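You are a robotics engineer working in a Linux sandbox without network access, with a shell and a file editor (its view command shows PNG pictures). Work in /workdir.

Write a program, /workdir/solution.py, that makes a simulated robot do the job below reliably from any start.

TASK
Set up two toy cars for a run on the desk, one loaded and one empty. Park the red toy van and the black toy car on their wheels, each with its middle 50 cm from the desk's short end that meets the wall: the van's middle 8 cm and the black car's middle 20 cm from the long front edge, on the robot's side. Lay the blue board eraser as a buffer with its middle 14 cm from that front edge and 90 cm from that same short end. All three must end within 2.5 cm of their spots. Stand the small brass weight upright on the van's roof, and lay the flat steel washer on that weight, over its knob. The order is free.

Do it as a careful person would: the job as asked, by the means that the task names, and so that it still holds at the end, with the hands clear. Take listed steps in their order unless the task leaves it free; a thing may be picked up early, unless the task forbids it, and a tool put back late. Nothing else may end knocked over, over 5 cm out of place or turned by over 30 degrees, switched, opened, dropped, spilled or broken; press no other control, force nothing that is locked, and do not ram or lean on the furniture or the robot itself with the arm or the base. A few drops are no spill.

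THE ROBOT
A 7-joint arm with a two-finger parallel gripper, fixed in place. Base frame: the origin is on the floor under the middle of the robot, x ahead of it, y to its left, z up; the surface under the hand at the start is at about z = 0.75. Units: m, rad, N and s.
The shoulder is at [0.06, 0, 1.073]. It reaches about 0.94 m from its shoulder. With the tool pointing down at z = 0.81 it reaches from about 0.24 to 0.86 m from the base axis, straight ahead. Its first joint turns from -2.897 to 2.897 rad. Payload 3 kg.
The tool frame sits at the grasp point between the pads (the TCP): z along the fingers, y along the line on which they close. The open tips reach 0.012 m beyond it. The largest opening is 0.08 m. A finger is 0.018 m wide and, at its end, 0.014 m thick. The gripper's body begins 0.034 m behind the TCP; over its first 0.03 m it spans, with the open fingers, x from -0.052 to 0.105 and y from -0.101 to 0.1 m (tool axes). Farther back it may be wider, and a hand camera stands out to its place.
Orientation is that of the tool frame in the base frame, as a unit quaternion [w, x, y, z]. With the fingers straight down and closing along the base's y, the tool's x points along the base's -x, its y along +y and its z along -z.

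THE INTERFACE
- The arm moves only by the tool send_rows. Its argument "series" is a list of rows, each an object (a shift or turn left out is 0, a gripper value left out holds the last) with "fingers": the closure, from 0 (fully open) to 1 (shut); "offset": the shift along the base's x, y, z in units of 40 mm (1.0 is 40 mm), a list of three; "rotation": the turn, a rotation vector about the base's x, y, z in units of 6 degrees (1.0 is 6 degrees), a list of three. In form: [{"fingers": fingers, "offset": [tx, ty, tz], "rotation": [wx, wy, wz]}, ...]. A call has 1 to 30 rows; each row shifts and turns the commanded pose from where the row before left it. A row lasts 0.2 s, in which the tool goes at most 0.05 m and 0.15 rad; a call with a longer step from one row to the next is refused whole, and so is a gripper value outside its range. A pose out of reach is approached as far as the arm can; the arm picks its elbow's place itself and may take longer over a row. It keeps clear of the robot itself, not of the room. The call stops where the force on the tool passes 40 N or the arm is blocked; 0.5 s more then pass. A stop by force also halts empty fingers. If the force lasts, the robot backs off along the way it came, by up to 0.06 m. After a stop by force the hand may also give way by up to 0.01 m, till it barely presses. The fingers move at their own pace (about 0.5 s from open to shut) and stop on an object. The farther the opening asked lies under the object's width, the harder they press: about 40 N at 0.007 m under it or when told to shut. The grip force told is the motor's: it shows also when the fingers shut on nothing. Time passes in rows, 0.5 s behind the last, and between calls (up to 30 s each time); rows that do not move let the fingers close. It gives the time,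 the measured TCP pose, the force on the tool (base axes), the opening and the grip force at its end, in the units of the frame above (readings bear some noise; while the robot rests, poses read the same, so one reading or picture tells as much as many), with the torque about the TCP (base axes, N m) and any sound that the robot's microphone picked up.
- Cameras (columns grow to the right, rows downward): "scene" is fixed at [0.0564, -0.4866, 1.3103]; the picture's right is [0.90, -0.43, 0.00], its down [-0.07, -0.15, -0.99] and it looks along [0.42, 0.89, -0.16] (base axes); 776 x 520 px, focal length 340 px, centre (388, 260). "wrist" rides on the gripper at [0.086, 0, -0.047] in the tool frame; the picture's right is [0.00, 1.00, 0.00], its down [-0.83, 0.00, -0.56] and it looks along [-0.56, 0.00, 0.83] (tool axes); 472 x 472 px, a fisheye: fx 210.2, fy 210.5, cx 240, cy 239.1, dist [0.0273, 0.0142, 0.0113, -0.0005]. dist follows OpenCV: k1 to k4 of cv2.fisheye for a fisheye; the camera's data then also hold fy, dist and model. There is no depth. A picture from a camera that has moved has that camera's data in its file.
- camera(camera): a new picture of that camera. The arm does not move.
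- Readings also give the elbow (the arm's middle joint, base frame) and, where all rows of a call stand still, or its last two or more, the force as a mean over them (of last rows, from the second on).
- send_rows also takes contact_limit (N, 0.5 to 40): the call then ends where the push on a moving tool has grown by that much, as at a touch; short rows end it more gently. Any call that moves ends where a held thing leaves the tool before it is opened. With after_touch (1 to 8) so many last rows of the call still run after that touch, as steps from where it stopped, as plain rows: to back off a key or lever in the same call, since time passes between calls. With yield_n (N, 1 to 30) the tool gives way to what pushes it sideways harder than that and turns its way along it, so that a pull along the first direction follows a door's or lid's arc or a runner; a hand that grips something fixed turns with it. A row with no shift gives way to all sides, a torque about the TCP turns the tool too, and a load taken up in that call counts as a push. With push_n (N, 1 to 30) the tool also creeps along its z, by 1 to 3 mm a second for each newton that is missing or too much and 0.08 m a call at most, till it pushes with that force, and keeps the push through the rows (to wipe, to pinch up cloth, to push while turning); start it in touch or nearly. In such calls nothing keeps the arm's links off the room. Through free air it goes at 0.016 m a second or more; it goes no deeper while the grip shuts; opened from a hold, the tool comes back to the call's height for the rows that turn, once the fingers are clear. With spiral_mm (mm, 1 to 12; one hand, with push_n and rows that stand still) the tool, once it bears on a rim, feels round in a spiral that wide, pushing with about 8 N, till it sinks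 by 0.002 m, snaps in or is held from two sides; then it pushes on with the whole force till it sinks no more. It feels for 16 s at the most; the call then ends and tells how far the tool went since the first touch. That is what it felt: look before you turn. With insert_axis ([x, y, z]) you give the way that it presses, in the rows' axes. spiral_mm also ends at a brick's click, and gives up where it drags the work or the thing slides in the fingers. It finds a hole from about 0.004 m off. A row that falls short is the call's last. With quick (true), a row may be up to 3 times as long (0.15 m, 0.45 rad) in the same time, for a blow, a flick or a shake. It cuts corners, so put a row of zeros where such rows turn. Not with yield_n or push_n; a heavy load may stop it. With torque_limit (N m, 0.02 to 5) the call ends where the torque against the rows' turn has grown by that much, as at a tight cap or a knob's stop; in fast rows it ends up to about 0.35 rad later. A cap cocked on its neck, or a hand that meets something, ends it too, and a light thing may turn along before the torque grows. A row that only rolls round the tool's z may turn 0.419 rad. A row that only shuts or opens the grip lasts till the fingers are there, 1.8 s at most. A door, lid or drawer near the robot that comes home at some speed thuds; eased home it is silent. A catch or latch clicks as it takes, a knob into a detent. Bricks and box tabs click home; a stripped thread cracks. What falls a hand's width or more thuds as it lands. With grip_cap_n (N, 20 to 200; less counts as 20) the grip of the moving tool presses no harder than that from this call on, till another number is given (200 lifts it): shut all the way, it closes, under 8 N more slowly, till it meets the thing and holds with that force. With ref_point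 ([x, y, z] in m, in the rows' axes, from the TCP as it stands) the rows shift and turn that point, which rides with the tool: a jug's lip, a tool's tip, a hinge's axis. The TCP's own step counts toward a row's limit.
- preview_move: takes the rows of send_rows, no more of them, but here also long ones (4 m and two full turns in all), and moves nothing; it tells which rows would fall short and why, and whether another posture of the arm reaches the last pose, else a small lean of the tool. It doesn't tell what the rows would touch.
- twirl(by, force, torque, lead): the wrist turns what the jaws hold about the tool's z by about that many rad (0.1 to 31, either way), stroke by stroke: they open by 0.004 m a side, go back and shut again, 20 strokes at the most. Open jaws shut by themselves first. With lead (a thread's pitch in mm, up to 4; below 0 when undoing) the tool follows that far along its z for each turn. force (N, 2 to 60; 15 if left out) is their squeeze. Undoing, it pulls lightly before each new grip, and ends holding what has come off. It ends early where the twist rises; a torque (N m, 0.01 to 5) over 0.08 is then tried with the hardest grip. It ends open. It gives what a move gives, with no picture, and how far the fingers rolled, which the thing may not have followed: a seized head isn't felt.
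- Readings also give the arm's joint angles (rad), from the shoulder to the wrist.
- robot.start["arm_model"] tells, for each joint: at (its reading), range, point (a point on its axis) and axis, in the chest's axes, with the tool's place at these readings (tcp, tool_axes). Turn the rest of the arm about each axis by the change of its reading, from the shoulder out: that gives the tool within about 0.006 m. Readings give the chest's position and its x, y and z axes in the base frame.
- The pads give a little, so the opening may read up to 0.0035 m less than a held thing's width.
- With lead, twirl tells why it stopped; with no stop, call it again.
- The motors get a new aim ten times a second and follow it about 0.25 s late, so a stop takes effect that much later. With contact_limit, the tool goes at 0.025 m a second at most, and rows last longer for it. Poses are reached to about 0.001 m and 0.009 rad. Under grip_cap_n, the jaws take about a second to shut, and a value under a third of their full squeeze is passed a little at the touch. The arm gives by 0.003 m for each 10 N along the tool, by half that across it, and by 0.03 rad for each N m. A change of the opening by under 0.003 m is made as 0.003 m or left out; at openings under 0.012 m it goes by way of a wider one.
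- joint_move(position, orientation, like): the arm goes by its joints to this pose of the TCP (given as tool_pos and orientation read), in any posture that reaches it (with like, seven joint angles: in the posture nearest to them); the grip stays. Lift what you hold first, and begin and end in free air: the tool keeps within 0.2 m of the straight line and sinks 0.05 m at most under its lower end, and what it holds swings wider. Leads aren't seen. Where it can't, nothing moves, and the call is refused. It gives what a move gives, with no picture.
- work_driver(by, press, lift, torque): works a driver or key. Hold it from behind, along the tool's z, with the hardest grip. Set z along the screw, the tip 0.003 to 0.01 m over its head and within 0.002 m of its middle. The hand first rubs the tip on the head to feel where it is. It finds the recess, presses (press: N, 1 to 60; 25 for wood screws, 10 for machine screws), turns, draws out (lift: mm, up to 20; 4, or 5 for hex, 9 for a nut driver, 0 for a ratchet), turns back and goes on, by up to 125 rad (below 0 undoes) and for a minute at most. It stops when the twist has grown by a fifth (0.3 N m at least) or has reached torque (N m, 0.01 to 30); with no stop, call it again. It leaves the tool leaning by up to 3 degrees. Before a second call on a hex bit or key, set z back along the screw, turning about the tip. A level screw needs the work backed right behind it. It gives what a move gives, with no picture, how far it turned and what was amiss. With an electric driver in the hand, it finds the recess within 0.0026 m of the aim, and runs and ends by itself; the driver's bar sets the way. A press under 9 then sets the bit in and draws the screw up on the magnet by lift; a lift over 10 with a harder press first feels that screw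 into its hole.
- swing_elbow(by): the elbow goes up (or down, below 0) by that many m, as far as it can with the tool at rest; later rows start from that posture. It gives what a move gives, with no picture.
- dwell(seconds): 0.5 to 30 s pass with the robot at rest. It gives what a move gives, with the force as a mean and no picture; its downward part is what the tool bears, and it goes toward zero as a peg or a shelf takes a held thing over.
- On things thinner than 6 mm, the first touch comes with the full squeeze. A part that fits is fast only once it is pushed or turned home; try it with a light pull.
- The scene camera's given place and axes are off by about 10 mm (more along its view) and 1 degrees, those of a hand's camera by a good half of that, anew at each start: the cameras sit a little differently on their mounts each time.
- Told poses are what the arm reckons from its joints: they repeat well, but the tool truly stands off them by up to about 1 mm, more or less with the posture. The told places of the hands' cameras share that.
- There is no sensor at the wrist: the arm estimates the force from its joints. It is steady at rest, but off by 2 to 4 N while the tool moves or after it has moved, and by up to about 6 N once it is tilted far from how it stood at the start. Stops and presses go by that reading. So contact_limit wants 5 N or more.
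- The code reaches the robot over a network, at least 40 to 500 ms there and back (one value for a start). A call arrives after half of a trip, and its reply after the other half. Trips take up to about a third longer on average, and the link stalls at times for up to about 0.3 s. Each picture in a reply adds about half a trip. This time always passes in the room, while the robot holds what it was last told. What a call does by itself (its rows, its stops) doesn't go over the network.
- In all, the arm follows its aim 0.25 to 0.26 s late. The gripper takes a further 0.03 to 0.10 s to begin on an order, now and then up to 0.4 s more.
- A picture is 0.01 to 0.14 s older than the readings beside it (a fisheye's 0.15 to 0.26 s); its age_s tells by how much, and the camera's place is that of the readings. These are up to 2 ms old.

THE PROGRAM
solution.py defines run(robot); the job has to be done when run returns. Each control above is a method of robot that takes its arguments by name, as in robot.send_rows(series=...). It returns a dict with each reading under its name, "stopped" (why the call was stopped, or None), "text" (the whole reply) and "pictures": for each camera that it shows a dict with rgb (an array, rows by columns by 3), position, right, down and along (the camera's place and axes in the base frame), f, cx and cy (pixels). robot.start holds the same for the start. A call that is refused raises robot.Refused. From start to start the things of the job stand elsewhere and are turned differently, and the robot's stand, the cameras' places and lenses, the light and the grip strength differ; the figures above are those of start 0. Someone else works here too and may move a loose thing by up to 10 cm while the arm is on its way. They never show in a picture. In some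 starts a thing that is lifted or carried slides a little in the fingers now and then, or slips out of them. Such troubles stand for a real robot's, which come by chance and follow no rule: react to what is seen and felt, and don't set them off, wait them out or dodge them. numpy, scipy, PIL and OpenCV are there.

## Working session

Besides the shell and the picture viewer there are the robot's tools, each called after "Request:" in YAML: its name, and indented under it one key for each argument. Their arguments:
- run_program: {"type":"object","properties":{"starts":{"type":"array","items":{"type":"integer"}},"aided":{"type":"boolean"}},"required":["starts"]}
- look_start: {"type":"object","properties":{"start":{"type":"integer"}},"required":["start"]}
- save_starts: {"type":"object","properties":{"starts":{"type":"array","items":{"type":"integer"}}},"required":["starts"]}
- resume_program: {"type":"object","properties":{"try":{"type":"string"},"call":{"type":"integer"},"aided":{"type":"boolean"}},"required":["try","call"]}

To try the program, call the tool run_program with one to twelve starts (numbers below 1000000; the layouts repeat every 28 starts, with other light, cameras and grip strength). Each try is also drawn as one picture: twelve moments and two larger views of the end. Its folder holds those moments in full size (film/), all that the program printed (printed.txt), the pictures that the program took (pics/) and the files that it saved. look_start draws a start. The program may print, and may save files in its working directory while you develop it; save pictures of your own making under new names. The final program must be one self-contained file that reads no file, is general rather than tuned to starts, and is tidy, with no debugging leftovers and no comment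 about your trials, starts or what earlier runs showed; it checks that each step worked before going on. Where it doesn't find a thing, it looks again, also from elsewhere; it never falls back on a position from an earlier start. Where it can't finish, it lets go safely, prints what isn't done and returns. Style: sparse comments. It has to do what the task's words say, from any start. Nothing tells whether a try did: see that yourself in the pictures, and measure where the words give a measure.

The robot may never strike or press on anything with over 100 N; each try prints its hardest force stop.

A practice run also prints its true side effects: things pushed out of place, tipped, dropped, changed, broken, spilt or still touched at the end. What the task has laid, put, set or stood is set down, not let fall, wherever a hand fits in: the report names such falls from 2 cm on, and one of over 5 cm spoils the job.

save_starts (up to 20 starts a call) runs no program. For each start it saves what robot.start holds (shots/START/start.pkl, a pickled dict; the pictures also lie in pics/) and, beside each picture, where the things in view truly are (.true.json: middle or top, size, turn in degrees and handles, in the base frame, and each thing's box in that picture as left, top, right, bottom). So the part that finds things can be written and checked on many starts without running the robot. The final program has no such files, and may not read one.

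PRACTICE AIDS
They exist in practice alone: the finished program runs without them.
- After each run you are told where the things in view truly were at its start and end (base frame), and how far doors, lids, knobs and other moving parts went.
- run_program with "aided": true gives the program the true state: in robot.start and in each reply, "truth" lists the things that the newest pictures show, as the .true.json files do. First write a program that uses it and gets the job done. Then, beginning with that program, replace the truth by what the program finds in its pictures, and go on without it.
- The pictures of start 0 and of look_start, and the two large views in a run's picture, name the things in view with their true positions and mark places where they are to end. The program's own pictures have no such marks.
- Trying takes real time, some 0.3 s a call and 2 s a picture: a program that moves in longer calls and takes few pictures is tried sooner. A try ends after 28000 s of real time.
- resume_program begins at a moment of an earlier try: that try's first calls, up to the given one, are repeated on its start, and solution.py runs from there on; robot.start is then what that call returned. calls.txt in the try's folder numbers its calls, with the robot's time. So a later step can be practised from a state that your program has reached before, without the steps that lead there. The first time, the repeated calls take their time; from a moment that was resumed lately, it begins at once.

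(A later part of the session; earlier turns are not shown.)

```bash
cd /workdir && ls && cat mk.sh && wc -l src/*.py && cat exp_base.py && cat exp_2.py && cat exp_3.py
```

```text
dev.py
devhook.py
ed.py
exp_1.py
exp_2.py
exp_3.py
exp_base.py
exp_s.py
exp_t.py
good_021.py
good_025.py
good_028.py
mk.sh
pics
proto1.py
proto2.py
proto3.py
runs
shots
show.sh
solution.py
src
start0
t_a.py
t_b.py
t_c.py
t_cal.py
t_crop.py
t_cue.py
t_d.py
t_desk.py
t_e.py
t_e2.py
t_f.py
t_fit.py
t_fixed.py
t_fuse.py
t_h.py
t_hand.py
t_lens.py
t_order.py
t_ov.py
t_pad.py
t_pose.py
t_room.py
t_route.py
t_shape.py
t_spot.py
t_stack.py
t_w.py
tmp
#!/bin/bash
# mk.sh [dev]
python - "$@" <<'P'
import glob,sys
s='\n\n'.join(open(f).read() for f in sorted(glob.glob('/workdir/src/*.py')))
for a in sys.argv[1:]: s+=open('/workdir/'+('devhook.py' if a=='dev' else a)).read()
open('/workdir/solution.py','w').write(s); compile(s,'solution.py','exec'); print(len(s.splitlines()),'lines')
P
  206 src/a_view.py
   55 src/b_desk.py
   85 src/c_spot.py
  161 src/d_fit.py
  149 src/e_room.py
  123 src/f_arm.py
  542 src/g_job.py
 1321 total


import pickle as _pk
def _job(robot, name):
    r = robot.send_rows(series=[{}]); robot.start = r
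    job = Job(robot); robot.job = job
    D = _pk.load(open('/workdir/runs/%s/dev.pkl' % name, 'rb'))
    job.arm.mount[:] = D['mount']; job.arm.shifts = [D['shift']] * 12
    job.desk = Desk(*D['desk'])
    room = job.room = Room.__new__(Room); room.desk = job.desk
    room.points = grid(job.desk.point(0.76, 0.28), 0.76, 0.44, CELL, job.desk.yaw)
    room.origin = job.desk.coords(room.points[0, 0]); room.u, room.v = np.moveaxis(job.desk.coords(room.points), -1, 0); room.fixed = D['fixed']
    for u in (0.5, 0.9): job.overlook(job.desk.point(u, 0.14), job.desk.yaw + 90)
    _sync(job); return job
def _sync(job):
    for n in ORDER:
        T = _spy.T[_NAMES[n]]; job.things[n] = Thing(n, T['centre'], T['yaw'] * (n not in ROUND))
def _state(job, tag):
    job.let_go(); job.overlook(job.desk.point(0.55, 0.14), job.desk.yaw + 90); s = tag
    for n in ORDER:
        T = _spy.T[_NAMES[n]]; s += ' %s(%.3f %.3f z%.0f t%d)' % (n[:3], *job.desk.coords(T['centre']), (T['centre'][2] - TOP) * 1000, T['tilt'])
    print('  ##', s, 't%.0f' % _spy.last['time_s'])
def _unload(job, name):
    for _ in range(3):
        try:
            t = job.examine(name)
            if t.aloft: job.put_aside(job.pick(t))
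            job.examine(name); job.done.discard(name); return
        except Mishap: job.let_go()
def m_lie(job, rng):
    arm = job.arm
    _unload(job, WASHER); _unload(job, WEIGHT)
    t = job.examine(WEIGHT); g = job.grasps
    job.grasps = lambda th, ignore=None: [o for o in g(th) if o[0][4] < -10]
    try: hold = job.pick(t)
    finally: del job.grasps
    yaw = rng.choice([0, 45, 90, 135, -45]) + job.desk.yaw + 45; xy = job.desk.point(rng.uniform(0.65, 0.78), rng.uniform(0.09, 0.16))
    pose = hold.pose(xy, TOP, yaw, 52.0); pose[2] = max(pose[2], TOP + tip_depth(52) + 0.001)
    job.carry(hold, np.r_[pose[:4], arm.tilt]); arm.move(pose + [0, 0, 0.012, 0, 0], step=0.02); job.note(hold.below(arm.pose)); job.set_down(hold, pose)
def m_drop(job, rng, name, r):
    arm = job.arm
    _unload(job, WASHER)
    if name == WEIGHT: _unload(job, WEIGHT)
    else: job.examine(WEIGHT)
    hold = job.pick(job.examine(name)); pose = job.destination(hold, arm.pose)
    job.carry(hold, pose)
    arm.move(arm.pose + np.r_[r * heading(job.desk.yaw + (rng.uniform(60, 120) if r > 0.004 else rng.uniform(0, 360))), 0, 0, 0], step=0.005); job.note(hold.below(arm.pose))
    arm.grip(0.04); job.let_go(); job.done.discard(WEIGHT)
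def m_van(job, rng):
    hold = job.pick(job.examine(VAN)); pose = job.arm.pose + np.r_[job.desk.axes.T @ [rng.uniform(-0.06, 0.06), rng.uniform(0.02, 0.04)], 0, rng.uniform(-30, 30), 0]
    old = dict(job.things)
    job.carry(hold, pose); job.set_down(hold, pose); job.things = old; job.done = set(ORDER) - {ERASER}; job.handled = None
def _series(robot, name, messes):
    job = _job(robot, name); rng = np.random.default_rng(); job.work(); _state(job, 'START')
    for f, *a in messes:
        try: f(job, rng, *a)
        except Mishap as e: print('  ## mess failed', e)
        _state(job, 'MESS %s %s' % (f.__name__, a))
        if job.handled: job.attempt(job.check, job.handled); job.handled = None
        job.work(); _state(job, 'FIXED' if len(job.done) == 5 else 'LEFT %s' % (set(ORDER) - job.done))
        if len(job.done) < 5: break
def m_miss(job, rng, r, ang):
    arm = job.arm
    _unload(job, WASHER); job.examine(WEIGHT)
    hold = job.pick(job.examine(WASHER)); pose = job.destination(hold, arm.pose)
    pose[:2] += r * heading(pose[3] + ang)
    lo = arm.lower
    def lower(p, step=0.001, force=5):
        t = lo(p, step, force)
        if step == 0.0007:
            arm.look(); W, G, V = _spy.T['washer'], _spy.T[_NAMES[WEIGHT]], _spy.T[_NAMES[VAN]]
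            print('  ## lower', t, 'z%.1f' % ((arm.place[2] - TOP) * 1000), 'aim-off', np.round((arm.place[:2] - pose[:2]) * 1000, 1), 'was-wei', np.round((np.array(W['centre']) - G['centre']) * 1000), 'tilt', W['tilt'], G['tilt'], G['centre'], V['centre'])
        return t
    arm.lower = lower
    try: job.crown_weight(hold, pose)
    finally: del arm.lower
def m_hang(job, rng, r, ang):
    arm = job.arm
    _unload(job, WASHER); job.examine(WEIGHT)
    hold = job.pick(job.examine(WASHER)); pose = job.destination(hold, arm.pose)
    pose[:2] += r * heading(pose[3] + ang)
    def thread(p):
        arm.lower(p, 0.002); arm.settle(p, 0.0004); arm.lower(p - [0, 0, 0.009, 0, 0], 0.0007); return True
    job.thread = thread
    try: job.crown_weight(hold, pose)
    finally: del job.thread


def _true(name):
    T = _spy.T[_NAMES[name]]; c = np.array(T['centre']); pre = 'red van' if name == VAN else 'black car'
    best = None
    for s in (1, -1):
        R = Rotation.from_euler('ZYX', [T['yaw'], 0, s * T['tilt']], degrees=True).as_matrix(); e = 0
        for t in _spy.log[-1]['truth']:
            if t['name'].startswith(pre) and 'wheel' in t['name']:
                e += np.linalg.norm((R.T @ (np.array(t['centre']) - c))[1:] - [0.0125 * (1 if 'left' in t['name'] else -1), -0.007])
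        if best is None or e < best[0]: best = (e, s, R)
    if T['tilt'] > 150: return Thing(name, c + [0, 0, 0.002], T['yaw'], 180 - T['tilt'], 180)
    return Thing(name, c - 0.002 * best[2][:, 2], T['yaw'], 0, best[1] * T['tilt'])
def _shots(job, name):
    job.overlook(job.things[name].xy, job.desk.yaw + 90)
    t = job.things[name] = _true(name); n = len(_spy.log)
    for turn in (90, 270): job.look_down(t, t.yaw + turn, aside=0.115, height=0.075)
    job.look_down(t, t.yaw + 90)
    t = job.things[name] = _true(name)
    for e in _spy.log[n - 1:]: e['tag'] = 'posture'; e['pose'] = (name, t.place, t.yaw, t.roll)
    print('  ## %s at %s yaw %.0f roll %.0f' % (name, np.round(job.desk.coords(t.xy), 3), t.yaw, t.roll)); return t
def _tip(job, t, away):
    global grip_options
    old = grip_options
    grip_options = lambda th, sq, rim: [(5 + tilt / 5, away, tilt, 0.0, 0.076) for tilt in (-25.0, -15.0)]
    TIP_HEIGHT[t.name], keep = 0.005, TIP_HEIGHT[t.name]
    try: hold = job.pick(t)
    finally: grip_options = old; TIP_HEIGHT[t.name] = keep
    hold.lean = 90
    if t.lean < 45:
        pose = job.spare_pose(hold, ()); job.carry(hold, pose); job.arm.move(pose + [0, 0, CARRY, 0, 0]); job.set_down(hold, pose)
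    else: job.put_aside(hold)
def _rolls(job, name):
    job.put_aside(job.pick(job.examine(name))) if job.desk.coords(job.things[name].xy)[1] > 0.25 else None
    t = _shots(job, name)
    for k in range(10):
        try:
            if t.lean < 45 and k < 6:
                away = bearing(t.axes[:2, 2]) if t.lean > 45 else wrap(t.yaw + 90, job.desk.yaw + 90, 180)
                _tip(job, t, away)
            elif t.lean > 45: job.put_aside(job.pick(t))
            else: break
        except Mishap as e: print('  ## failed', e); job.let_go()
        t = _shots(job, name)
def run(robot):
    Job.is_still = lambda *a: True
    job = Job(robot); job.learn_desk()
    for name in (CAR,): _rolls(job, name)
    job.let_go()


import pickle as _pk
def _job(robot, name):
    r = robot.send_rows(series=[{}]); robot.start = r
    job = Job(robot); robot.job = job
    D = _pk.load(open('/workdir/runs/%s/dev.pkl' % name, 'rb'))
    job.arm.mount[:] = D['mount']; job.arm.shifts = [D['shift']] * 12
    job.desk = Desk(*D['desk'])
    room = job.room = Room.__new__(Room); room.desk = job.desk
    room.points = grid(job.desk.point(0.76, 0.28), 0.76, 0.44, CELL, job.desk.yaw)
    room.origin = job.desk.coords(room.points[0, 0]); room.u, room.v = np.moveaxis(job.desk.coords(room.points), -1, 0); room.fixed = D['fixed']
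    for u in (0.5, 0.9): job.overlook(job.desk.point(u, 0.14), job.desk.yaw + 90)
    _sync(job); return job
def _sync(job):
    for n in ORDER:
def _true(name):
    T = _spy.T[_NAMES[name]]; c = np.array(T['centre']); pre = 'red van' if name == VAN else 'black car'
    best = None
    for s in (1, -1):
        R = Rotation.from_euler('ZYX', [T['yaw'], 0, s * T['tilt']], degrees=True).as_matrix(); e = 0
        for t in _spy.log[-1]['truth']:
            if t['name'].startswith(pre) and 'wheel' in t['name']:
                e += np.linalg.norm((R.T @ (np.array(t['centre']) - c))[1:] - [0.0125 * (1 if 'left' in t['name'] else -1), -0.007])
        if best is None or e < best[0]: best = (e, s, R)
    if T['tilt'] > 150: return Thing(name, c + [0, 0, 0.002], T['yaw'], 180 - T['tilt'], 180)
    return Thing(name, c - 0.002 * best[2][:, 2], T['yaw'], 0, best[1] * T['tilt'])
def _say(job, tag):
    job.arm.look(); T = _spy.T[_NAMES[CAR]]
    print('  ##', tag, 'tilt', T['tilt'], 'yaw', T['yaw'], T['centre'], 'z%.1f' % ((job.arm.place[2] - TOP) * 1000), ' '.join('%s%s:%.0f' % (t['name'][10], t['name'].split()[3][0], (t['centre'][2] - TOP) * 1000) for t in sorted(_spy.log[-1]['truth'], key=lambda t: t['name']) if t['name'].startswith('black car')))
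def _sync(job): pass
def run(robot):
    Job.is_still = lambda *a: True
    job = _job(robot, '032_start35279'); arm = job.arm
    job.things[CAR] = standing(CAR, job.desk.point(1.06, 0.15))
    for tilt in (44, 52, 58, 38):
        job.overlook(job.things[CAR].xy, job.desk.yaw + 90); t = job.things[CAR] = _true(CAR)
        if t.lean < 150: print('  ## lies at', t.roll); break
        hold = job.pick(t); _say(job, 'picked')
        pose = job.spare_pose(hold, ()); pose = hold.pose(job.desk.point(1.06, 0.12), TOP, pose[3], tilt); job.carry(hold, pose)
        arm.cant = hold.levelling(tilt); arm.move(pose + [0, 0, CARRY, 0, 0]); _say(job, 'leaned %d cant %.1f' % (tilt, arm.cant))
        arm.lower(pose - [0, 0, 0.008, 0, 0]); _say(job, 'down')
        arm.grip(0.08); _say(job, 'open'); arm.rise(0.035, 0.008); arm.cant = 0; _say(job, 'up')
```

```bash
cd /workdir && cat src/f_arm.py src/g_job.py
```

```text
class Mishap(Exception):
    """A step went wrong; things have to be looked at anew."""


class Arm:
    """Every move starts from the measured pose. A pose is x, y, z, yaw and tilt."""

    def __init__(self, robot):
        self.robot = robot
        self.mount = np.zeros(6)
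        self.shifts = []
        self.load = None
        self.shut = False
        self.cant = 0.0
        self.note(robot.start)

    def note(self, reading):
        self.reading = reading
        self.place = np.array(reading["tool_pos"])
        self.axes = from_quaternion(reading["orientation"])
        self.opening = reading["gripper_width"]
        self.yaw = wrap(bearing(self.axes[:, 1]) - 90, bearing(self.place) - np.degrees(reading["joint angles"][6]))
        self.tilt = float(np.degrees(np.arcsin(self.axes[2, 0])))
        self.pose = np.r_[self.place, self.yaw, self.tilt]

    def send(self, rows, **limits):
        self.note(self.robot.send_rows(series=rows, **limits))
        stopped = self.reading["stopped"]
        if self.load and (self.opening < 0.8 * self.load or "left the tool" in (stopped or "")):
            self.load = None
            raise Mishap("it slipped from the fingers")
        return not stopped

    def follow(self, poses, step=0.035, **limits):
        """Go through the poses; False where the arm was stopped."""
        path = [self.pose]
        for pose in poses:
            leg = pose - path[-1]
            count = max(1, int(np.ceil(max(np.linalg.norm(leg[:3]) / step, np.linalg.norm(leg[3:]) / 6.5))))
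            path.extend(np.linspace(path[-1], pose, count + 1)[1:])
        path = np.array(path + [path[-1]])
        axes = Rotation.from_matrix([self.axes] + [attitude(*pose[3:], self.cant) for pose in path[1:]])
        turns = (axes[1:] * axes[:-1].inv()).as_rotvec(degrees=True)
        turns /= np.maximum(1, np.linalg.norm(turns, axis=1, keepdims=True) / 8.4)
        rows = [{"offset": (shift / 0.04).tolist(), "rotation": (turn / 6).tolist()}
                for shift, turn in zip(np.diff(path[:, :3], axis=0), turns)]
        return all(self.send(rows[k:k + 30], **limits) for k in range(0, len(rows), 30))

    def move(self, *poses, step=0.035, **limits):
        if not self.follow(poses, step, **limits):
            raise Mishap("the arm was stopped")

    def settle(self, pose, within=0.0006):
        for _ in range(5):
            off = np.abs(self.pose - pose)
            if np.hypot(*off[:2]) < within and off[2] < 0.002 and off[3] < 1.5:
                break
            self.move(pose, step=0.005)
        if np.linalg.norm(self.place - pose[:3]) > 0.004:
            raise Mishap("the arm does not get there")

    def rise(self, by, step=0.01):
        self.move(self.pose + [0, 0, by, 0, 0], step=step)

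    def cruise(self, pose):
        """Go up and over to a high pose, drawing in first where a turn would overreach."""
        self.move(np.r_[self.place[:2], max(CRUISE, self.place[2]), self.pose[3:]], step=0.022)
        if overreaches(self.pose, pose):
            self.move(*(np.r_[0.55 * heading(bearing(end)), pose[2], end[3:]] for end in (self.pose, pose)))
        self.move(pose)
        self.raise_elbow()

    def lower(self, pose, step=0.001, force=5):
        """Go down with care; True where something was touched."""
        return not self.follow([pose], step, contact_limit=force)

    def grip(self, opening):
        self.load, self.shut = None, opening == 0
        self.send([{"fingers": float(np.clip(1 - opening / 0.08, 0, 1))}, {}, {}], grip_cap_n=20)

    def raise_elbow(self):
        if abs(self.reading["joint angles"][2]) > 0.3:
            self.note(self.robot.swing_elbow(by=0.3))

    def look(self, picture=None):
        picture = picture or self.robot.camera(camera="wrist")["pictures"]["wrist"]
        self.shifts.append(self.place + self.axes @ LENS - picture["position"])
        return View(picture, self.reading, self.mount, np.median(self.shifts[:12], 0))


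class Hold:
    """A thing in the fingers, given in tool axes; the pads centre it between them."""

    def __init__(self, thing, pose, opening):
        tool = attitude(*pose[3:])
        self.name, self.lean, self.opening = thing.name, thing.lean, opening
        self.middle = (thing.place - pose[:3]) @ tool * [1, 0, 1]
        self.axes = tool.T @ thing.axes
        self.points = self.middle + (thing.points() - thing.place) @ tool
        self.width = np.ptp(self.points[:, 1])

    def body(self, gap=0.0):
        return np.vstack([self.points, hand_points(self.opening + 2 * gap)])

    def pose(self, xy, floor, yaw, tilt):
        """The tool pose that rests the thing on this floor with its middle over `xy`."""
        tool = attitude(yaw, tilt)
        return np.r_[xy - (tool @ self.middle)[:2], floor - (self.points @ tool[2]).min(), yaw, tilt]

    def below(self, pose):
        """The thing as it would stand on the desk under a hand at this pose."""
        tool = attitude(*pose[3:])
        return standing(self.name, pose[:2] + (tool @ self.middle)[:2], bearing(tool @ self.axes[:, 0]))

    def levelling(self, tilt):
        """The cant that makes a car held by its ends lie level."""
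        along = attitude(0, tilt) @ self.axes[:, 0]
        return -np.degrees(np.arctan(along[2] / along[1])) if self.name in CARS else 0.0

    def slide(self, view):
        """How far a washer has slid along the pads; only its top face shows, as its sides mirror the desk."""
        face = view.tcp + view.tool @ self.middle + [0, 0, SIZE[self.name][2] / 2]
        return (fit(Thing(self.name, face), [view], (0, 1)).place - face) @ view.tool[:, 0]
GOAL = {VAN: (0.50, 0.08, 0), CAR: (0.50, 0.20, 0), ERASER: (0.90, 0.14, 90)}
ORDER = (VAN, ERASER, CAR, WEIGHT, WASHER)
BEARERS = {WEIGHT: {VAN}, WASHER: {VAN, WEIGHT}}
SURE = {VAN: 0.22, CAR: 0.36, ERASER: 0.3, WEIGHT: 0.28, WASHER: 0.25}
CLEAR_FIT = 0.33
TIP_HEIGHT = {VAN: 0.0035, CAR: 0.003, ERASER: 0.005, WEIGHT: 0.002, WASHER: 0.0}
# Carried this high, a slipping thing drops clear of the fingers instead of jamming under them.
CLEARANCE = {VAN: 0.022, CAR: 0.020, ERASER: 0.019, WEIGHT: 0.0, WASHER: 0.0}
ROOF = -0.011  # from the van's middle to its roof's
SHOULDER = 0.0093  # height of the weight's body, under the knob
TRIES = 10
# Where the camera stands for the survey: u, v and yaw from the front edge's direction.
SURVEY = ((0.33, 0.20, 110), (0.47, 0.03, 90), (0.55, 0.30, 240), (0.70, 0.03, 90), (0.72, 0.20, 15), (0.92, 0.22, 90),
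          (0.95, 0.03, 90), (1.12, 0.03, 70), (1.20, 0.15, 180), (1.00, 0.36, 225), (0.82, 0.38, 255))


def camera_over(xy, z, yaw, tilt=0.0):
    """The tool pose that puts the camera at this place."""
    return np.r_[np.r_[xy, z] - attitude(yaw, tilt) @ LENS, yaw, tilt]


def tip_depth(tilt):
    return TIP * np.cos(np.radians(tilt)) + 0.009 * abs(np.sin(np.radians(tilt)))


def usable_yaw(yaw, xy):
    return wrap(yaw, bearing(xy) + 45)


def grip_options(thing, square, on_rim):
    """Ways to set the hand on a thing, as cost, yaw, tilt, slide along the hand's heading and width gripped."""
    length, width, _ = SIZE[thing.name]
    if thing.name not in ROUND:
        slides = np.array([0, -1, 1, -2, 2, -3, 3]) * (0.013 if thing.name == ERASER else 0.008)
        ways = [(tilt / 30 + 60 * abs(slide) + 2 * (abs(slide) > 0.2 * length), thing.yaw + turn, tilt, slide, width)
                for turn in (0, 180) for tilt in (0.0, 20.0, 30.0, 40.0, 50.0) for slide in slides]
        if thing.lean > 45:
            # Held by its ends, a toppled car rolls toward its wheels as the hand leans forward.
            ways = [(5 + cost, *rest) for cost, *rest in ways]
            ways += [(4 + tilt / 5, thing.yaw + turn, tilt, 0.0, length) for turn in (90, 270) for tilt in (-20.0, -10.0)
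                     if heading(thing.yaw + turn) @ thing.axes[:2, 2] < 0.3]
        elif thing.name in CARS:
            ways += [(5 + tilt / 30, thing.yaw + turn, tilt, 0.0, length) for turn in (90, 270) for tilt in (0.0, 30.0)]
    elif thing.name == WEIGHT and thing.lean > 45:
        away = bearing(-thing.axes[:, 2])
        ways = [(0, away, -15.0, -0.001, width), (1.5, away, -8.0, -0.002, width)]
        ways += [(5, away + turn, 0.0, slide, width) for turn in (0, 90, 180, 270) for slide in (0, -0.005, 0.005)]
    else:
        yaws = square + np.arange(-180, 180, 15)
        if thing.lean > 15:
            yaws = bearing(thing.axes[:, 2]) + np.array([0, 180, -20, 160, 20, 200])
        stances = [(0.0, slide) for slide in (0, -0.003, 0.003, -0.006, 0.006)] + [(-8.0, 0.003), (-16.0, 0.003)]
        ways = [(on_rim * 3 * abs(np.sin(np.radians(yaw - square))) + 400 * abs(slide) - tilt / 16, yaw, tilt, slide, width)
                for yaw in yaws for tilt, slide in stances]
    return [(cost + abs(wrap(yaw - square)) / 150, yaw, *rest) for cost, yaw, *rest in ways]


class Job:
    def __init__(self, robot):
        self.arm = Arm(robot)
        self.things = {}
        self.done = set()
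        self.handled = None
        self.slides = [0.0]
        self.misses = []
        self.desk = self.room = None

    # Looking

    def overlook(self, xy, yaw):
        """A picture from cruising height, as nearly over `xy` as the arm reaches."""
        pose = camera_over(xy, CRUISE - LENS[2], usable_yaw(yaw, xy))
        pose[3] = np.clip(pose[3], bearing(pose) - 112, bearing(pose) + 202)
        while strain(pose[:3], *pose[3:]) > 0:
            pose[:2] += 0.01 * heading(bearing(pose)) * np.sign(0.55 - np.linalg.norm(pose[:2]))
        self.arm.cruise(pose)
        return self.arm.look()

    def find_desk(self):
        views = [self.arm.look(self.arm.robot.start["pictures"]["wrist"])]
        for turn in (0, 60, -60, 120):
            if turn:
                views.append(self.overlook(0.45 * heading(bearing(self.arm.place)), turn))
            yaw, distance, strength = find_front_edge(views)
            if strength > 0.7:
                break
        if strength < 0.4:
            raise Mishap("the desk's front edge was not found")
        views = []
        for along in (-0.15, -0.32, -0.45, -0.56):
            views.append(self.overlook(along * heading(yaw) + (distance + 0.08) * heading(yaw + 90), yaw + 180))
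            end, strength = find_end(views, yaw, distance)
            if strength > 0.45 and along - end < 0.36:
                self.desk = Desk(end * heading(yaw) + distance * heading(yaw + 90), yaw)
                return views
        raise Mishap("the desk's end at the wall was not found")

    def survey(self):
        return [self.overlook(self.desk.point(u, v), self.desk.yaw + yaw) for u, v, yaw in SURVEY]

    def learn_desk(self):
        views = self.find_desk() + self.survey()
        points = grid(self.desk.point(0.7, 0.2), 0.65, 0.22, 0.001, self.desk.yaw)
        calibrate(views, points, 0.001, self.desk.coords(points)[..., 1] > 0.045)
        for view in views:
            view.clear = view.find_clear()
        yaw, distance, _ = find_front_edge(views, find_front_edge(views))
        end = find_end(views, yaw, distance)[0]
        # The rounded edges turn dark a little inside the outline.
        self.desk = Desk((end - 0.009) * heading(yaw) + (distance - 0.0015) * heading(yaw + 90), yaw)
        self.room = Room(self.desk, views)
        for name in ORDER:
            if self.note(self.search(name, views)):
                self.room.erase(self.things[name])

    def others(self, *names):
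        return [thing for name, thing in self.things.items() if name not in names]

    def riders(self, name):
        van = self.things.get(VAN) if name == VAN else None
        return [thing.name for thing in self.others(name) if thing.aloft and is_over(van, thing.xy)]

    def beside(self, name):
        return self.others(name, *self.riders(name))

    def note(self, thing):
        """Remember a thing's pose, if there is one; what rides on it has gone along."""
        if thing:
            old = self.things.get(thing.name)
            if old and np.abs(thing.points() - old.points()).max() > 0.005:
                for name in self.riders(thing.name):
                    self.things[name] = Thing(name, thing.place + thing.axes @ ((self.things[name].place - old.place) @ old.axes))
                    self.done.discard(name)
            self.things[thing.name] = thing
        return thing

    def search(self, name, views, near=None, reach=0.17):
        """The thing as the pictures show it, roughly, or None."""
        centre, size = (self.desk.point(0.75, 0.26), (0.75, 0.3)) if near is None else (near, (reach + 0.05,) * 2)
        points = grid(centre, *size, 0.002, self.desk.yaw)
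        allowed = (self.desk.coords(points) > 0.005).all(-1)
        if near is not None:
            allowed &= np.linalg.norm(points - near, axis=-1) < reach
        leads = [spot(name, views, points, allowed)]
        van = self.things.get(VAN)
        if name in ROUND and van and (near is None or is_over(van, near, reach)):
            roof = grid(van.xy, 0.06, 0.06, 0.001, self.desk.yaw)
            leads += [spot(name, views, roof, np.linalg.norm(roof - van.xy, axis=-1) < 0.035, TOP + SIZE[VAN][2] + up)
                      for up in {0, SHOULDER * (name == WASHER)}]
        lead = best_of(leads)
        return lead if lead.score > SURE[name] else None

    def find(self, name):
        """Look near the thing's last place from two sides, then all over the desk."""
        self.done.discard(name)
        last = self.things.get(name)
        if last and self.note(self.search(name, [self.overlook(last.xy, self.desk.yaw + turn) for turn in (200, 70)], last.xy)):
            return
        if not self.note(self.search(name, self.survey())):
            self.things.pop(name, None)
            raise Mishap(f"the {name} was not found")
        if not last:
            self.room.erase(self.things[name])

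    def glance(self, name):
        """On the way to a thing, see that nothing along its route has been shifted."""
        u = (self.desk.coords(self.things[name].xy)[0] + GOAL.get(name, GOAL[VAN])[0]) / 2
        xy = self.desk.point(u, 0.14)
        view = self.overlook(xy, self.desk.yaw + 90)
        for thing in self.others(name, WASHER):
            shown = np.linalg.norm(thing.xy - xy) < 0.33 and view.shows(thing) > 0.999
            if shown and not thing.aloft:
                seen = self.search(thing.name, [view], thing.xy, 0.05)
                if not seen or not seen.is_near(thing):
                    self.find(thing.name)

    def travel(self, pose):
        """Take the empty hand to a pose: up as far as needed, across and down."""
        arm = self.arm
        way = np.linspace(arm.pose, pose, 25)
        way[:, 2] = z = max(arm.place[2], pose[2])
        points = np.array([p[:3] + hand_points(arm.opening) @ attitude(*p[3:]).T for p in way])
        z += max(0, self.room.lift(self.room.heights(self.others(), 0.012), points).max() + 0.01)
        if z > 0.9 or np.linalg.norm(pose[:2] - arm.place[:2]) > 0.2 or overreaches(way[0], way[-1]):
< truncated lines 308-358 >
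...sight(lead, view)
            if thing.score > CLEAR_FIT:
                return self.note(thing)
            self.find(name)
        raise Mishap(f"the {name} could not be made out")

    # Handling

    def grasps(self, thing, ignore=None):
        """Ways to take the thing, the best first, each as (pose, opening, width gripped)."""
        name = thing.name
        if name == WASHER:
            tips = max(TOP, thing.place[2] - 0.003)
        elif name in CARS and thing.lean > 45:
            tips = TOP + 0.002
        else:
            tips = TIP_HEIGHT[name] + (thing.points()[:, 2].min() if thing.aloft else TOP)
        under = {WEIGHT: VAN, WASHER: WEIGHT}.get(name) if thing.aloft else None
        others = self.others(name, ignore, under)
        maps = [(price, self.room.heights(others, margin)) for price, margin in ((0, 0.012), (0.7, 0.008), (2, 0.004), (6, 0.0))]
        found = []
        for cost, yaw, tilt, slide, width in grip_options(thing, self.desk.yaw + 90, self.is_on_rim(thing)):
            yaw = usable_yaw(yaw, thing.xy)
            place = np.r_[thing.xy + (slide + 0.009 * np.sin(np.radians(tilt))) * heading(yaw), tips + tip_depth(tilt)]
            cost += 500 * strain(place, yaw, tilt)
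            missed = sum(np.linalg.norm(place - old[:3]) < 0.03 and abs(yaw - old[3]) + abs(tilt - old[4]) < 8
                         for old in self.misses)
            for tight, gap in ((0, 0.008), (0.6, 0.004)):
                opening = min(0.08, width + 2 * gap)
                points = place + hand_points(opening) @ attitude(yaw, tilt).T
                price = next((price for price, heights in maps if self.room.lift(heights, points) < 0.002), None)
                if price is not None and cost < 12:
                    found.append((cost + tight + price + missed, np.r_[place, yaw, tilt], opening, width))
        return [option[1:] for option in sorted(found, key=lambda option: option[0])]

    def is_on_rim(self, thing):
        return self.desk.coords(thing.xy)[1] < RIM + 0.006

    def is_still(self, thing, view):
        seen = fit(thing, [view], (0, 1))
        return seen.score > 0.15 and seen.distance(thing) < (0.012 if thing.name == WEIGHT else 0.007)

    def best_grasp(self, thing):
        grasps = self.grasps(thing)
        if not grasps:
            raise Mishap(f"there is no room to take the {thing.name}")
        return grasps[0]

    def pick(self, thing):
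        arm, name = self.arm, thing.name
        pose, opening, width = self.best_grasp(thing)
        height = thing.points()[:, 2].max() - (pose[2] - tip_depth(pose[4]))
        self.travel(pose + [0, 0, height + 0.016, 0, 0])
        if name != WASHER and not thing.aloft and not self.is_still(thing, arm.look()):
            raise Mishap(f"the {name} has moved")
        self.handled = name
        self.done.discard(name)
        self.misses.append(pose)
        arm.grip(opening)
        arm.settle(pose + [0, 0, height + 0.006, 0, 0])
        # A washer on the desk is so flat that the tips have to feel for the top.
        feel = pose[2] - tip_depth(pose[4]) < TOP + 0.001
        touched = arm.lower(pose - [0, 0, 0.004, 0, 0], 0.0005) if feel else arm.lower(pose, 0.004, 7)
        if touched and arm.place[2] > pose[2] + 0.002:
            raise Mishap("the fingers landed on something")
        if feel:
            arm.rise(0.0004)
        arm.grip(0)
        if not 0.65 * width < arm.opening < width + 0.002:
            raise Mishap(f"the fingers did not get the {name}")
        self.misses.pop()
        arm.load = arm.opening
        return Hold(thing, arm.pose, arm.opening)

    def route(self, hold, start, end):
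        return self.room.route(self.beside(hold.name), hold.body(), start, end, hold.name in CARS)

    def carry(self, hold, end):
        arm = self.arm
        poses = self.route(hold, arm.pose, end)
        poses[:, 2] = np.maximum(poses[:, 2], hold.pose(end[:2], TOP + CLEARANCE[hold.name], arm.yaw, arm.tilt)[2])
        try:
            arm.move(poses[0], step=0.006)
            arm.move(*poses[1:], step=0.01)
        finally:
            self.note(hold.below(arm.pose))

    def set_down(self, hold, pose):
        """Lower what is held till it is felt to rest, and let go; a washer pressed on its rim would flip."""
        arm = self.arm
        floor = TOP + (0.001 if hold.name == WASHER else -0.003)
        arm.settle(np.r_[pose[:2], arm.place[2], pose[3:]], 0.001)
        arm.lower(np.r_[pose[:2], hold.pose(pose[:2], floor, *pose[3:])[2:]])
        self.release(hold, SIZE[hold.name][2] + 0.015)

    def release(self, hold, rise):
        """Ease the grip, then open clear of the thing's full width: a soft one springs back."""
        arm = self.arm
        arm.grip(arm.opening + 0.006)
        arm.grip(hold.width + 0.012)
        arm.rise(rise, 0.008)
        arm.cant = 0.0
        arm.grip(0.08)

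    def let_go(self):
        """Set down whatever the fingers still hold, and take the hand up out of the way."""
        arm = self.arm
        arm.load, arm.cant = None, 0.0
        if arm.shut and arm.opening > 0.003:
            arm.lower(np.r_[arm.place[:2], TOP + tip_depth(arm.tilt), arm.pose[3:]], 0.0015)
            arm.grip(1.4 * arm.opening + 0.01)
        arm.follow([np.r_[arm.place[:2], max(arm.place[2], TOP + 0.075), arm.pose[3:]]], 0.01)
        arm.grip(0.08)

    # The steps of the job

    def at_goal(self, name):
        u, v, yaw = GOAL[name]
        return standing(name, self.desk.point(u, v), self.desk.yaw + yaw)

    def is_placed(self, thing, within=0.012):
        if thing.name in GOAL:
            return thing.distance(self.at_goal(thing.name)) < within
        van, weight = self.things.get(VAN), self.things.get(WEIGHT)
        if not van or not weight or thing.lean > 14:
            return False
        off = np.abs((thing.xy - van.xy) @ van.axes[:2, :2] - [ROOF, 0])
        if thing.name == WEIGHT:
            return all(off < [0.008, 0.0035])
        level = TOP + SIZE[VAN][2] + SHOULDER + 0.002
        return all(off < [0.012, 0.007]) and thing.distance(weight) < 0.004 and abs(thing.place[2] - level) < 0.003

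    def check(self, name, within=0.012):
        """Look closely at a thing and note whether it is where it belongs."""
        self.done.discard(name)
        thing = self.examine(name)
        if self.is_placed(thing, within):
            self.done |= {name, WEIGHT} if name == WASHER else {name}
        return thing

    def destination(self, hold, start):
        """The tool pose that rests what was taken at `start` where it belongs."""
        name, tilt = hold.name, start[4]
        if name in GOAL:
            goal = self.at_goal(name)
            turns = wrap(goal.yaw - hold.below(start).yaw) + 180 * np.arange(-2, 3)
            backward = (name == VAN) * 100 * np.array([0, 1, 0, 1, 0])
            costs = np.abs(turns) + backward + [1e5 * strain(goal.place, start[3] + turn, tilt) for turn in turns]
            return hold.pose(goal.xy, TOP, start[3] + turns[costs.argmin()], tilt)
        van, roof = self.things[VAN], TOP + SIZE[VAN][2]
        yaw = wrap(van.yaw + 90, self.desk.yaw + 90, 180)
        if name == WEIGHT:
            return hold.pose(van.xy + ROOF * heading(van.yaw), roof, yaw, tilt)
        # The roof falls toward the rear, and the knob leans with it.
        return hold.pose(self.things[WEIGHT].xy - 0.0004 * heading(van.yaw), roof + SIZE[WEIGHT][2] + 0.003, yaw, tilt)

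    def crowding(self, thing):
        """Another thing that leaves the fingers no room to take this one."""
        if self.grasps(thing):
            return None
        return next((other for other in self.beside(thing.name) if self.grasps(thing, other.name)), None)

    def in_the_way(self, thing):
        """Another thing on this one's goal or in the lane to it, and that lane as a row of things."""
        room, name = self.room, thing.name
        start, _, width = self.best_grasp(thing)
        hold = Hold(thing, start, width)
        poses = self.route(hold, start, self.destination(hold, start))
        lane = [hold.below(pose) for pose in poses[::2]]
        for other in self.beside(name):
            if other.name not in self.done:
                on_goal = name in GOAL and (room.footprint(self.at_goal(name), 0.024) & room.footprint(other)).any()
                if on_goal or other.name != WASHER and self.is_flown_over(other, hold, start, poses):
                    return other, lane
        return None, lane

    def is_flown_over(self, other, hold, start, poses):
        area = self.room.footprint(other)
        high = [pose for pose in poses if pose[2] > start[2] + CARRY + 0.004]
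        return any(area[self.room.cells(pose[:3] + hold.points @ attitude(*pose[3:]).T)].any() for pose in high)

    def spare_pose(self, hold, lane):
        """The tool pose for the nearest bare place off the lane; a toppled thing is turned toward upright in it."""
        room, arm, name = self.room, self.arm, hold.name
        tilt, yaws = arm.tilt, [self.desk.yaw + 90]
        if name != WASHER and hold.lean > 45 and tilt < -3:
            # From its roof, a car gets to its wheels by way of its side.
            tilt = min(52, tilt + 180 - ON_SIDE) if hold.lean > 145 else 52
            yaws = yaws if name in CARS else self.desk.yaw + np.array([0, 90, 135, 180])
        elif name in GOAL:
            step = 90 if name == ERASER else 180
            yaws = arm.yaw + wrap(self.desk.yaw - hold.below(arm.pose).yaw) + np.arange(-360, 361, step)
        taken = self.beside(name) + [self.at_goal(key) for key in GOAL] + list(lane)
        tight, roomy = (room.heights(taken, margin) for margin in (0.016, 0.032))
        places = grid(self.desk.point(0.7, 0.15), 0.5, 0.11, 0.01, self.desk.yaw).reshape(-1, 2)
        options = []
        for yaw in yaws:
            pose = hold.pose(np.zeros(2), TOP, yaw, tilt)
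            tcp = pose[:3] + lifted(places, 0.0)
            points = tcp[:, None] + hold.body(0.008) @ attitude(yaw, tilt).T
            inside = self.desk.coords(points[:, :len(hold.points)])[..., 1].min(1)
            price = np.linalg.norm(places - arm.place[:2], axis=1) + abs(yaw - arm.yaw) / 2000
            price += 0.06 * (room.lift(roomy, points) > 0) + 3 * np.maximum(0.07 - inside, 0) * (name != ERASER)
            price[(room.lift(tight, points) > 0) | (inside < RIM + 0.006) | (strain(tcp, yaw, tilt, 0.025) > 0)] = np.inf
            options.append((price.min(), np.r_[tcp[price.argmin()], yaw, tilt]))
        price, pose = min(options, key=lambda option: option[0])
        if price == np.inf:
            raise Mishap(f"there is no free place for the {name}")
        return pose

    def put_aside(self, hold, lane=()):
        pose = self.spare_pose(hold, lane)
        self.carry(hold, pose)
        if abs(pose[4] - self.arm.tilt) > 5:
            self.arm.cant = hold.levelling(pose[4])
            self.arm.move(pose + [0, 0, CARRY, 0, 0])
        self.set_down(hold, pose)

    def thread(self, pose):
        """Lower the washer round the knob; where it lands on the knob instead, try a little to each side."""
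        arm = self.arm
        for shift in [np.zeros(2)] + [0.0012 * heading(pose[3] + turn) for turn in (0, 180, 90, 270)]:
            aim = pose + np.r_[shift, 0, 0, 0]
            arm.lower(aim, 0.002)
            arm.settle(aim, 0.0004)
            arm.lower(aim - [0, 0, 0.009, 0, 0], 0.0007)
            if arm.place[2] < aim[2] - 0.007:
                return True
            arm.rise(aim[2] - arm.place[2], 0.002)
        return False

    def crown_weight(self, hold, pose):
        """Lower the washer over the knob, unless it has slid in the fingers or the weight has gone."""
        arm = self.arm
        self.done.discard(WEIGHT)
        self.carry(hold, pose)
        view = arm.look()
        # A slide that reads the same after a fresh grip is the camera's error.
        self.slides.append(hold.slide(view))
        slid = np.abs(np.subtract(self.slides[:-1], self.slides[-1])).min() > 0.0014
        if slid or not shows_brass([view], self.things[WEIGHT], -0.001) or not self.thread(pose):
            return self.put_aside(hold)
        self.things[WASHER] = standing(WASHER, self.things[WEIGHT].xy, 0, TOP + SIZE[VAN][2] + SHOULDER)
        self.release(hold, 0.018)

    def advance(self, name):
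        """One try at bringing a thing to where it belongs."""
        if name in self.things and not self.things[name].aloft:
            self.glance(name)
        thing = self.check(name)
        if name in self.done:
            return
        if blocker := self.crowding(thing):
            return self.put_aside(self.pick(self.examine(blocker.name)))
        if thing.lean > 14 or name == WASHER and (thing.place[2] > TOP + 0.003 or self.is_on_rim(thing)):
            return self.put_aside(self.pick(thing))
        if not BEARERS.get(name, set()) <= self.done:
            return
        blocker, lane = self.in_the_way(thing)
        if blocker:
            return self.put_aside(self.pick(self.examine(blocker.name)), lane)
        hold = self.pick(thing)
        pose = self.destination(hold, self.arm.pose)
        if name == WASHER:
            return self.crown_weight(hold, pose)
        self.carry(hold, pose)
        self.set_down(hold, pose)

    def next_step(self, tries):
        """A washer up on the van hides the weight, so it goes first; else each thing waits for what bears it."""
        if WASHER in self.riders(VAN) and WASHER not in self.done and tries[WASHER] < TRIES:
            return WASHER
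        return next((name for name in ORDER if name not in self.done and tries[name] < TRIES
                     and BEARERS.get(name, set()) <= self.done), None)

    def attempt(self, step, name, *args):
        try:
            step(name, *args)
        except (Mishap, self.arm.robot.Refused) as trouble:
            print(f"{name}: {trouble}")
            self.let_go()

    def work(self):
        tries = dict.fromkeys(ORDER, 0)
        while self.next_step(tries):
            while name := self.next_step(tries):
                tries[name] += 1
                self.attempt(self.advance, name)
                if self.handled:
                    self.attempt(self.check, self.handled)
                    self.handled = None
            for name in (ERASER, CAR, VAN, WASHER):
                if name in self.done:
                    self.done.discard(WEIGHT if name == WASHER else name)
                    self.attempt(self.check, name, 0.018)


def run(robot):
    job = Job(robot)
    try:
        job.learn_desk()
        job.work()
    except Exception as trouble:
        print(f"Stopped: {trouble}")
    job.let_go()
    job.arm.follow([np.r_[job.arm.place[:2], CRUISE, job.arm.pose[3:]]], 0.025)
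    left = [name for name in ORDER if name not in job.done]
    print("Not done: " + ", ".join(left) if left else "Done.")
```

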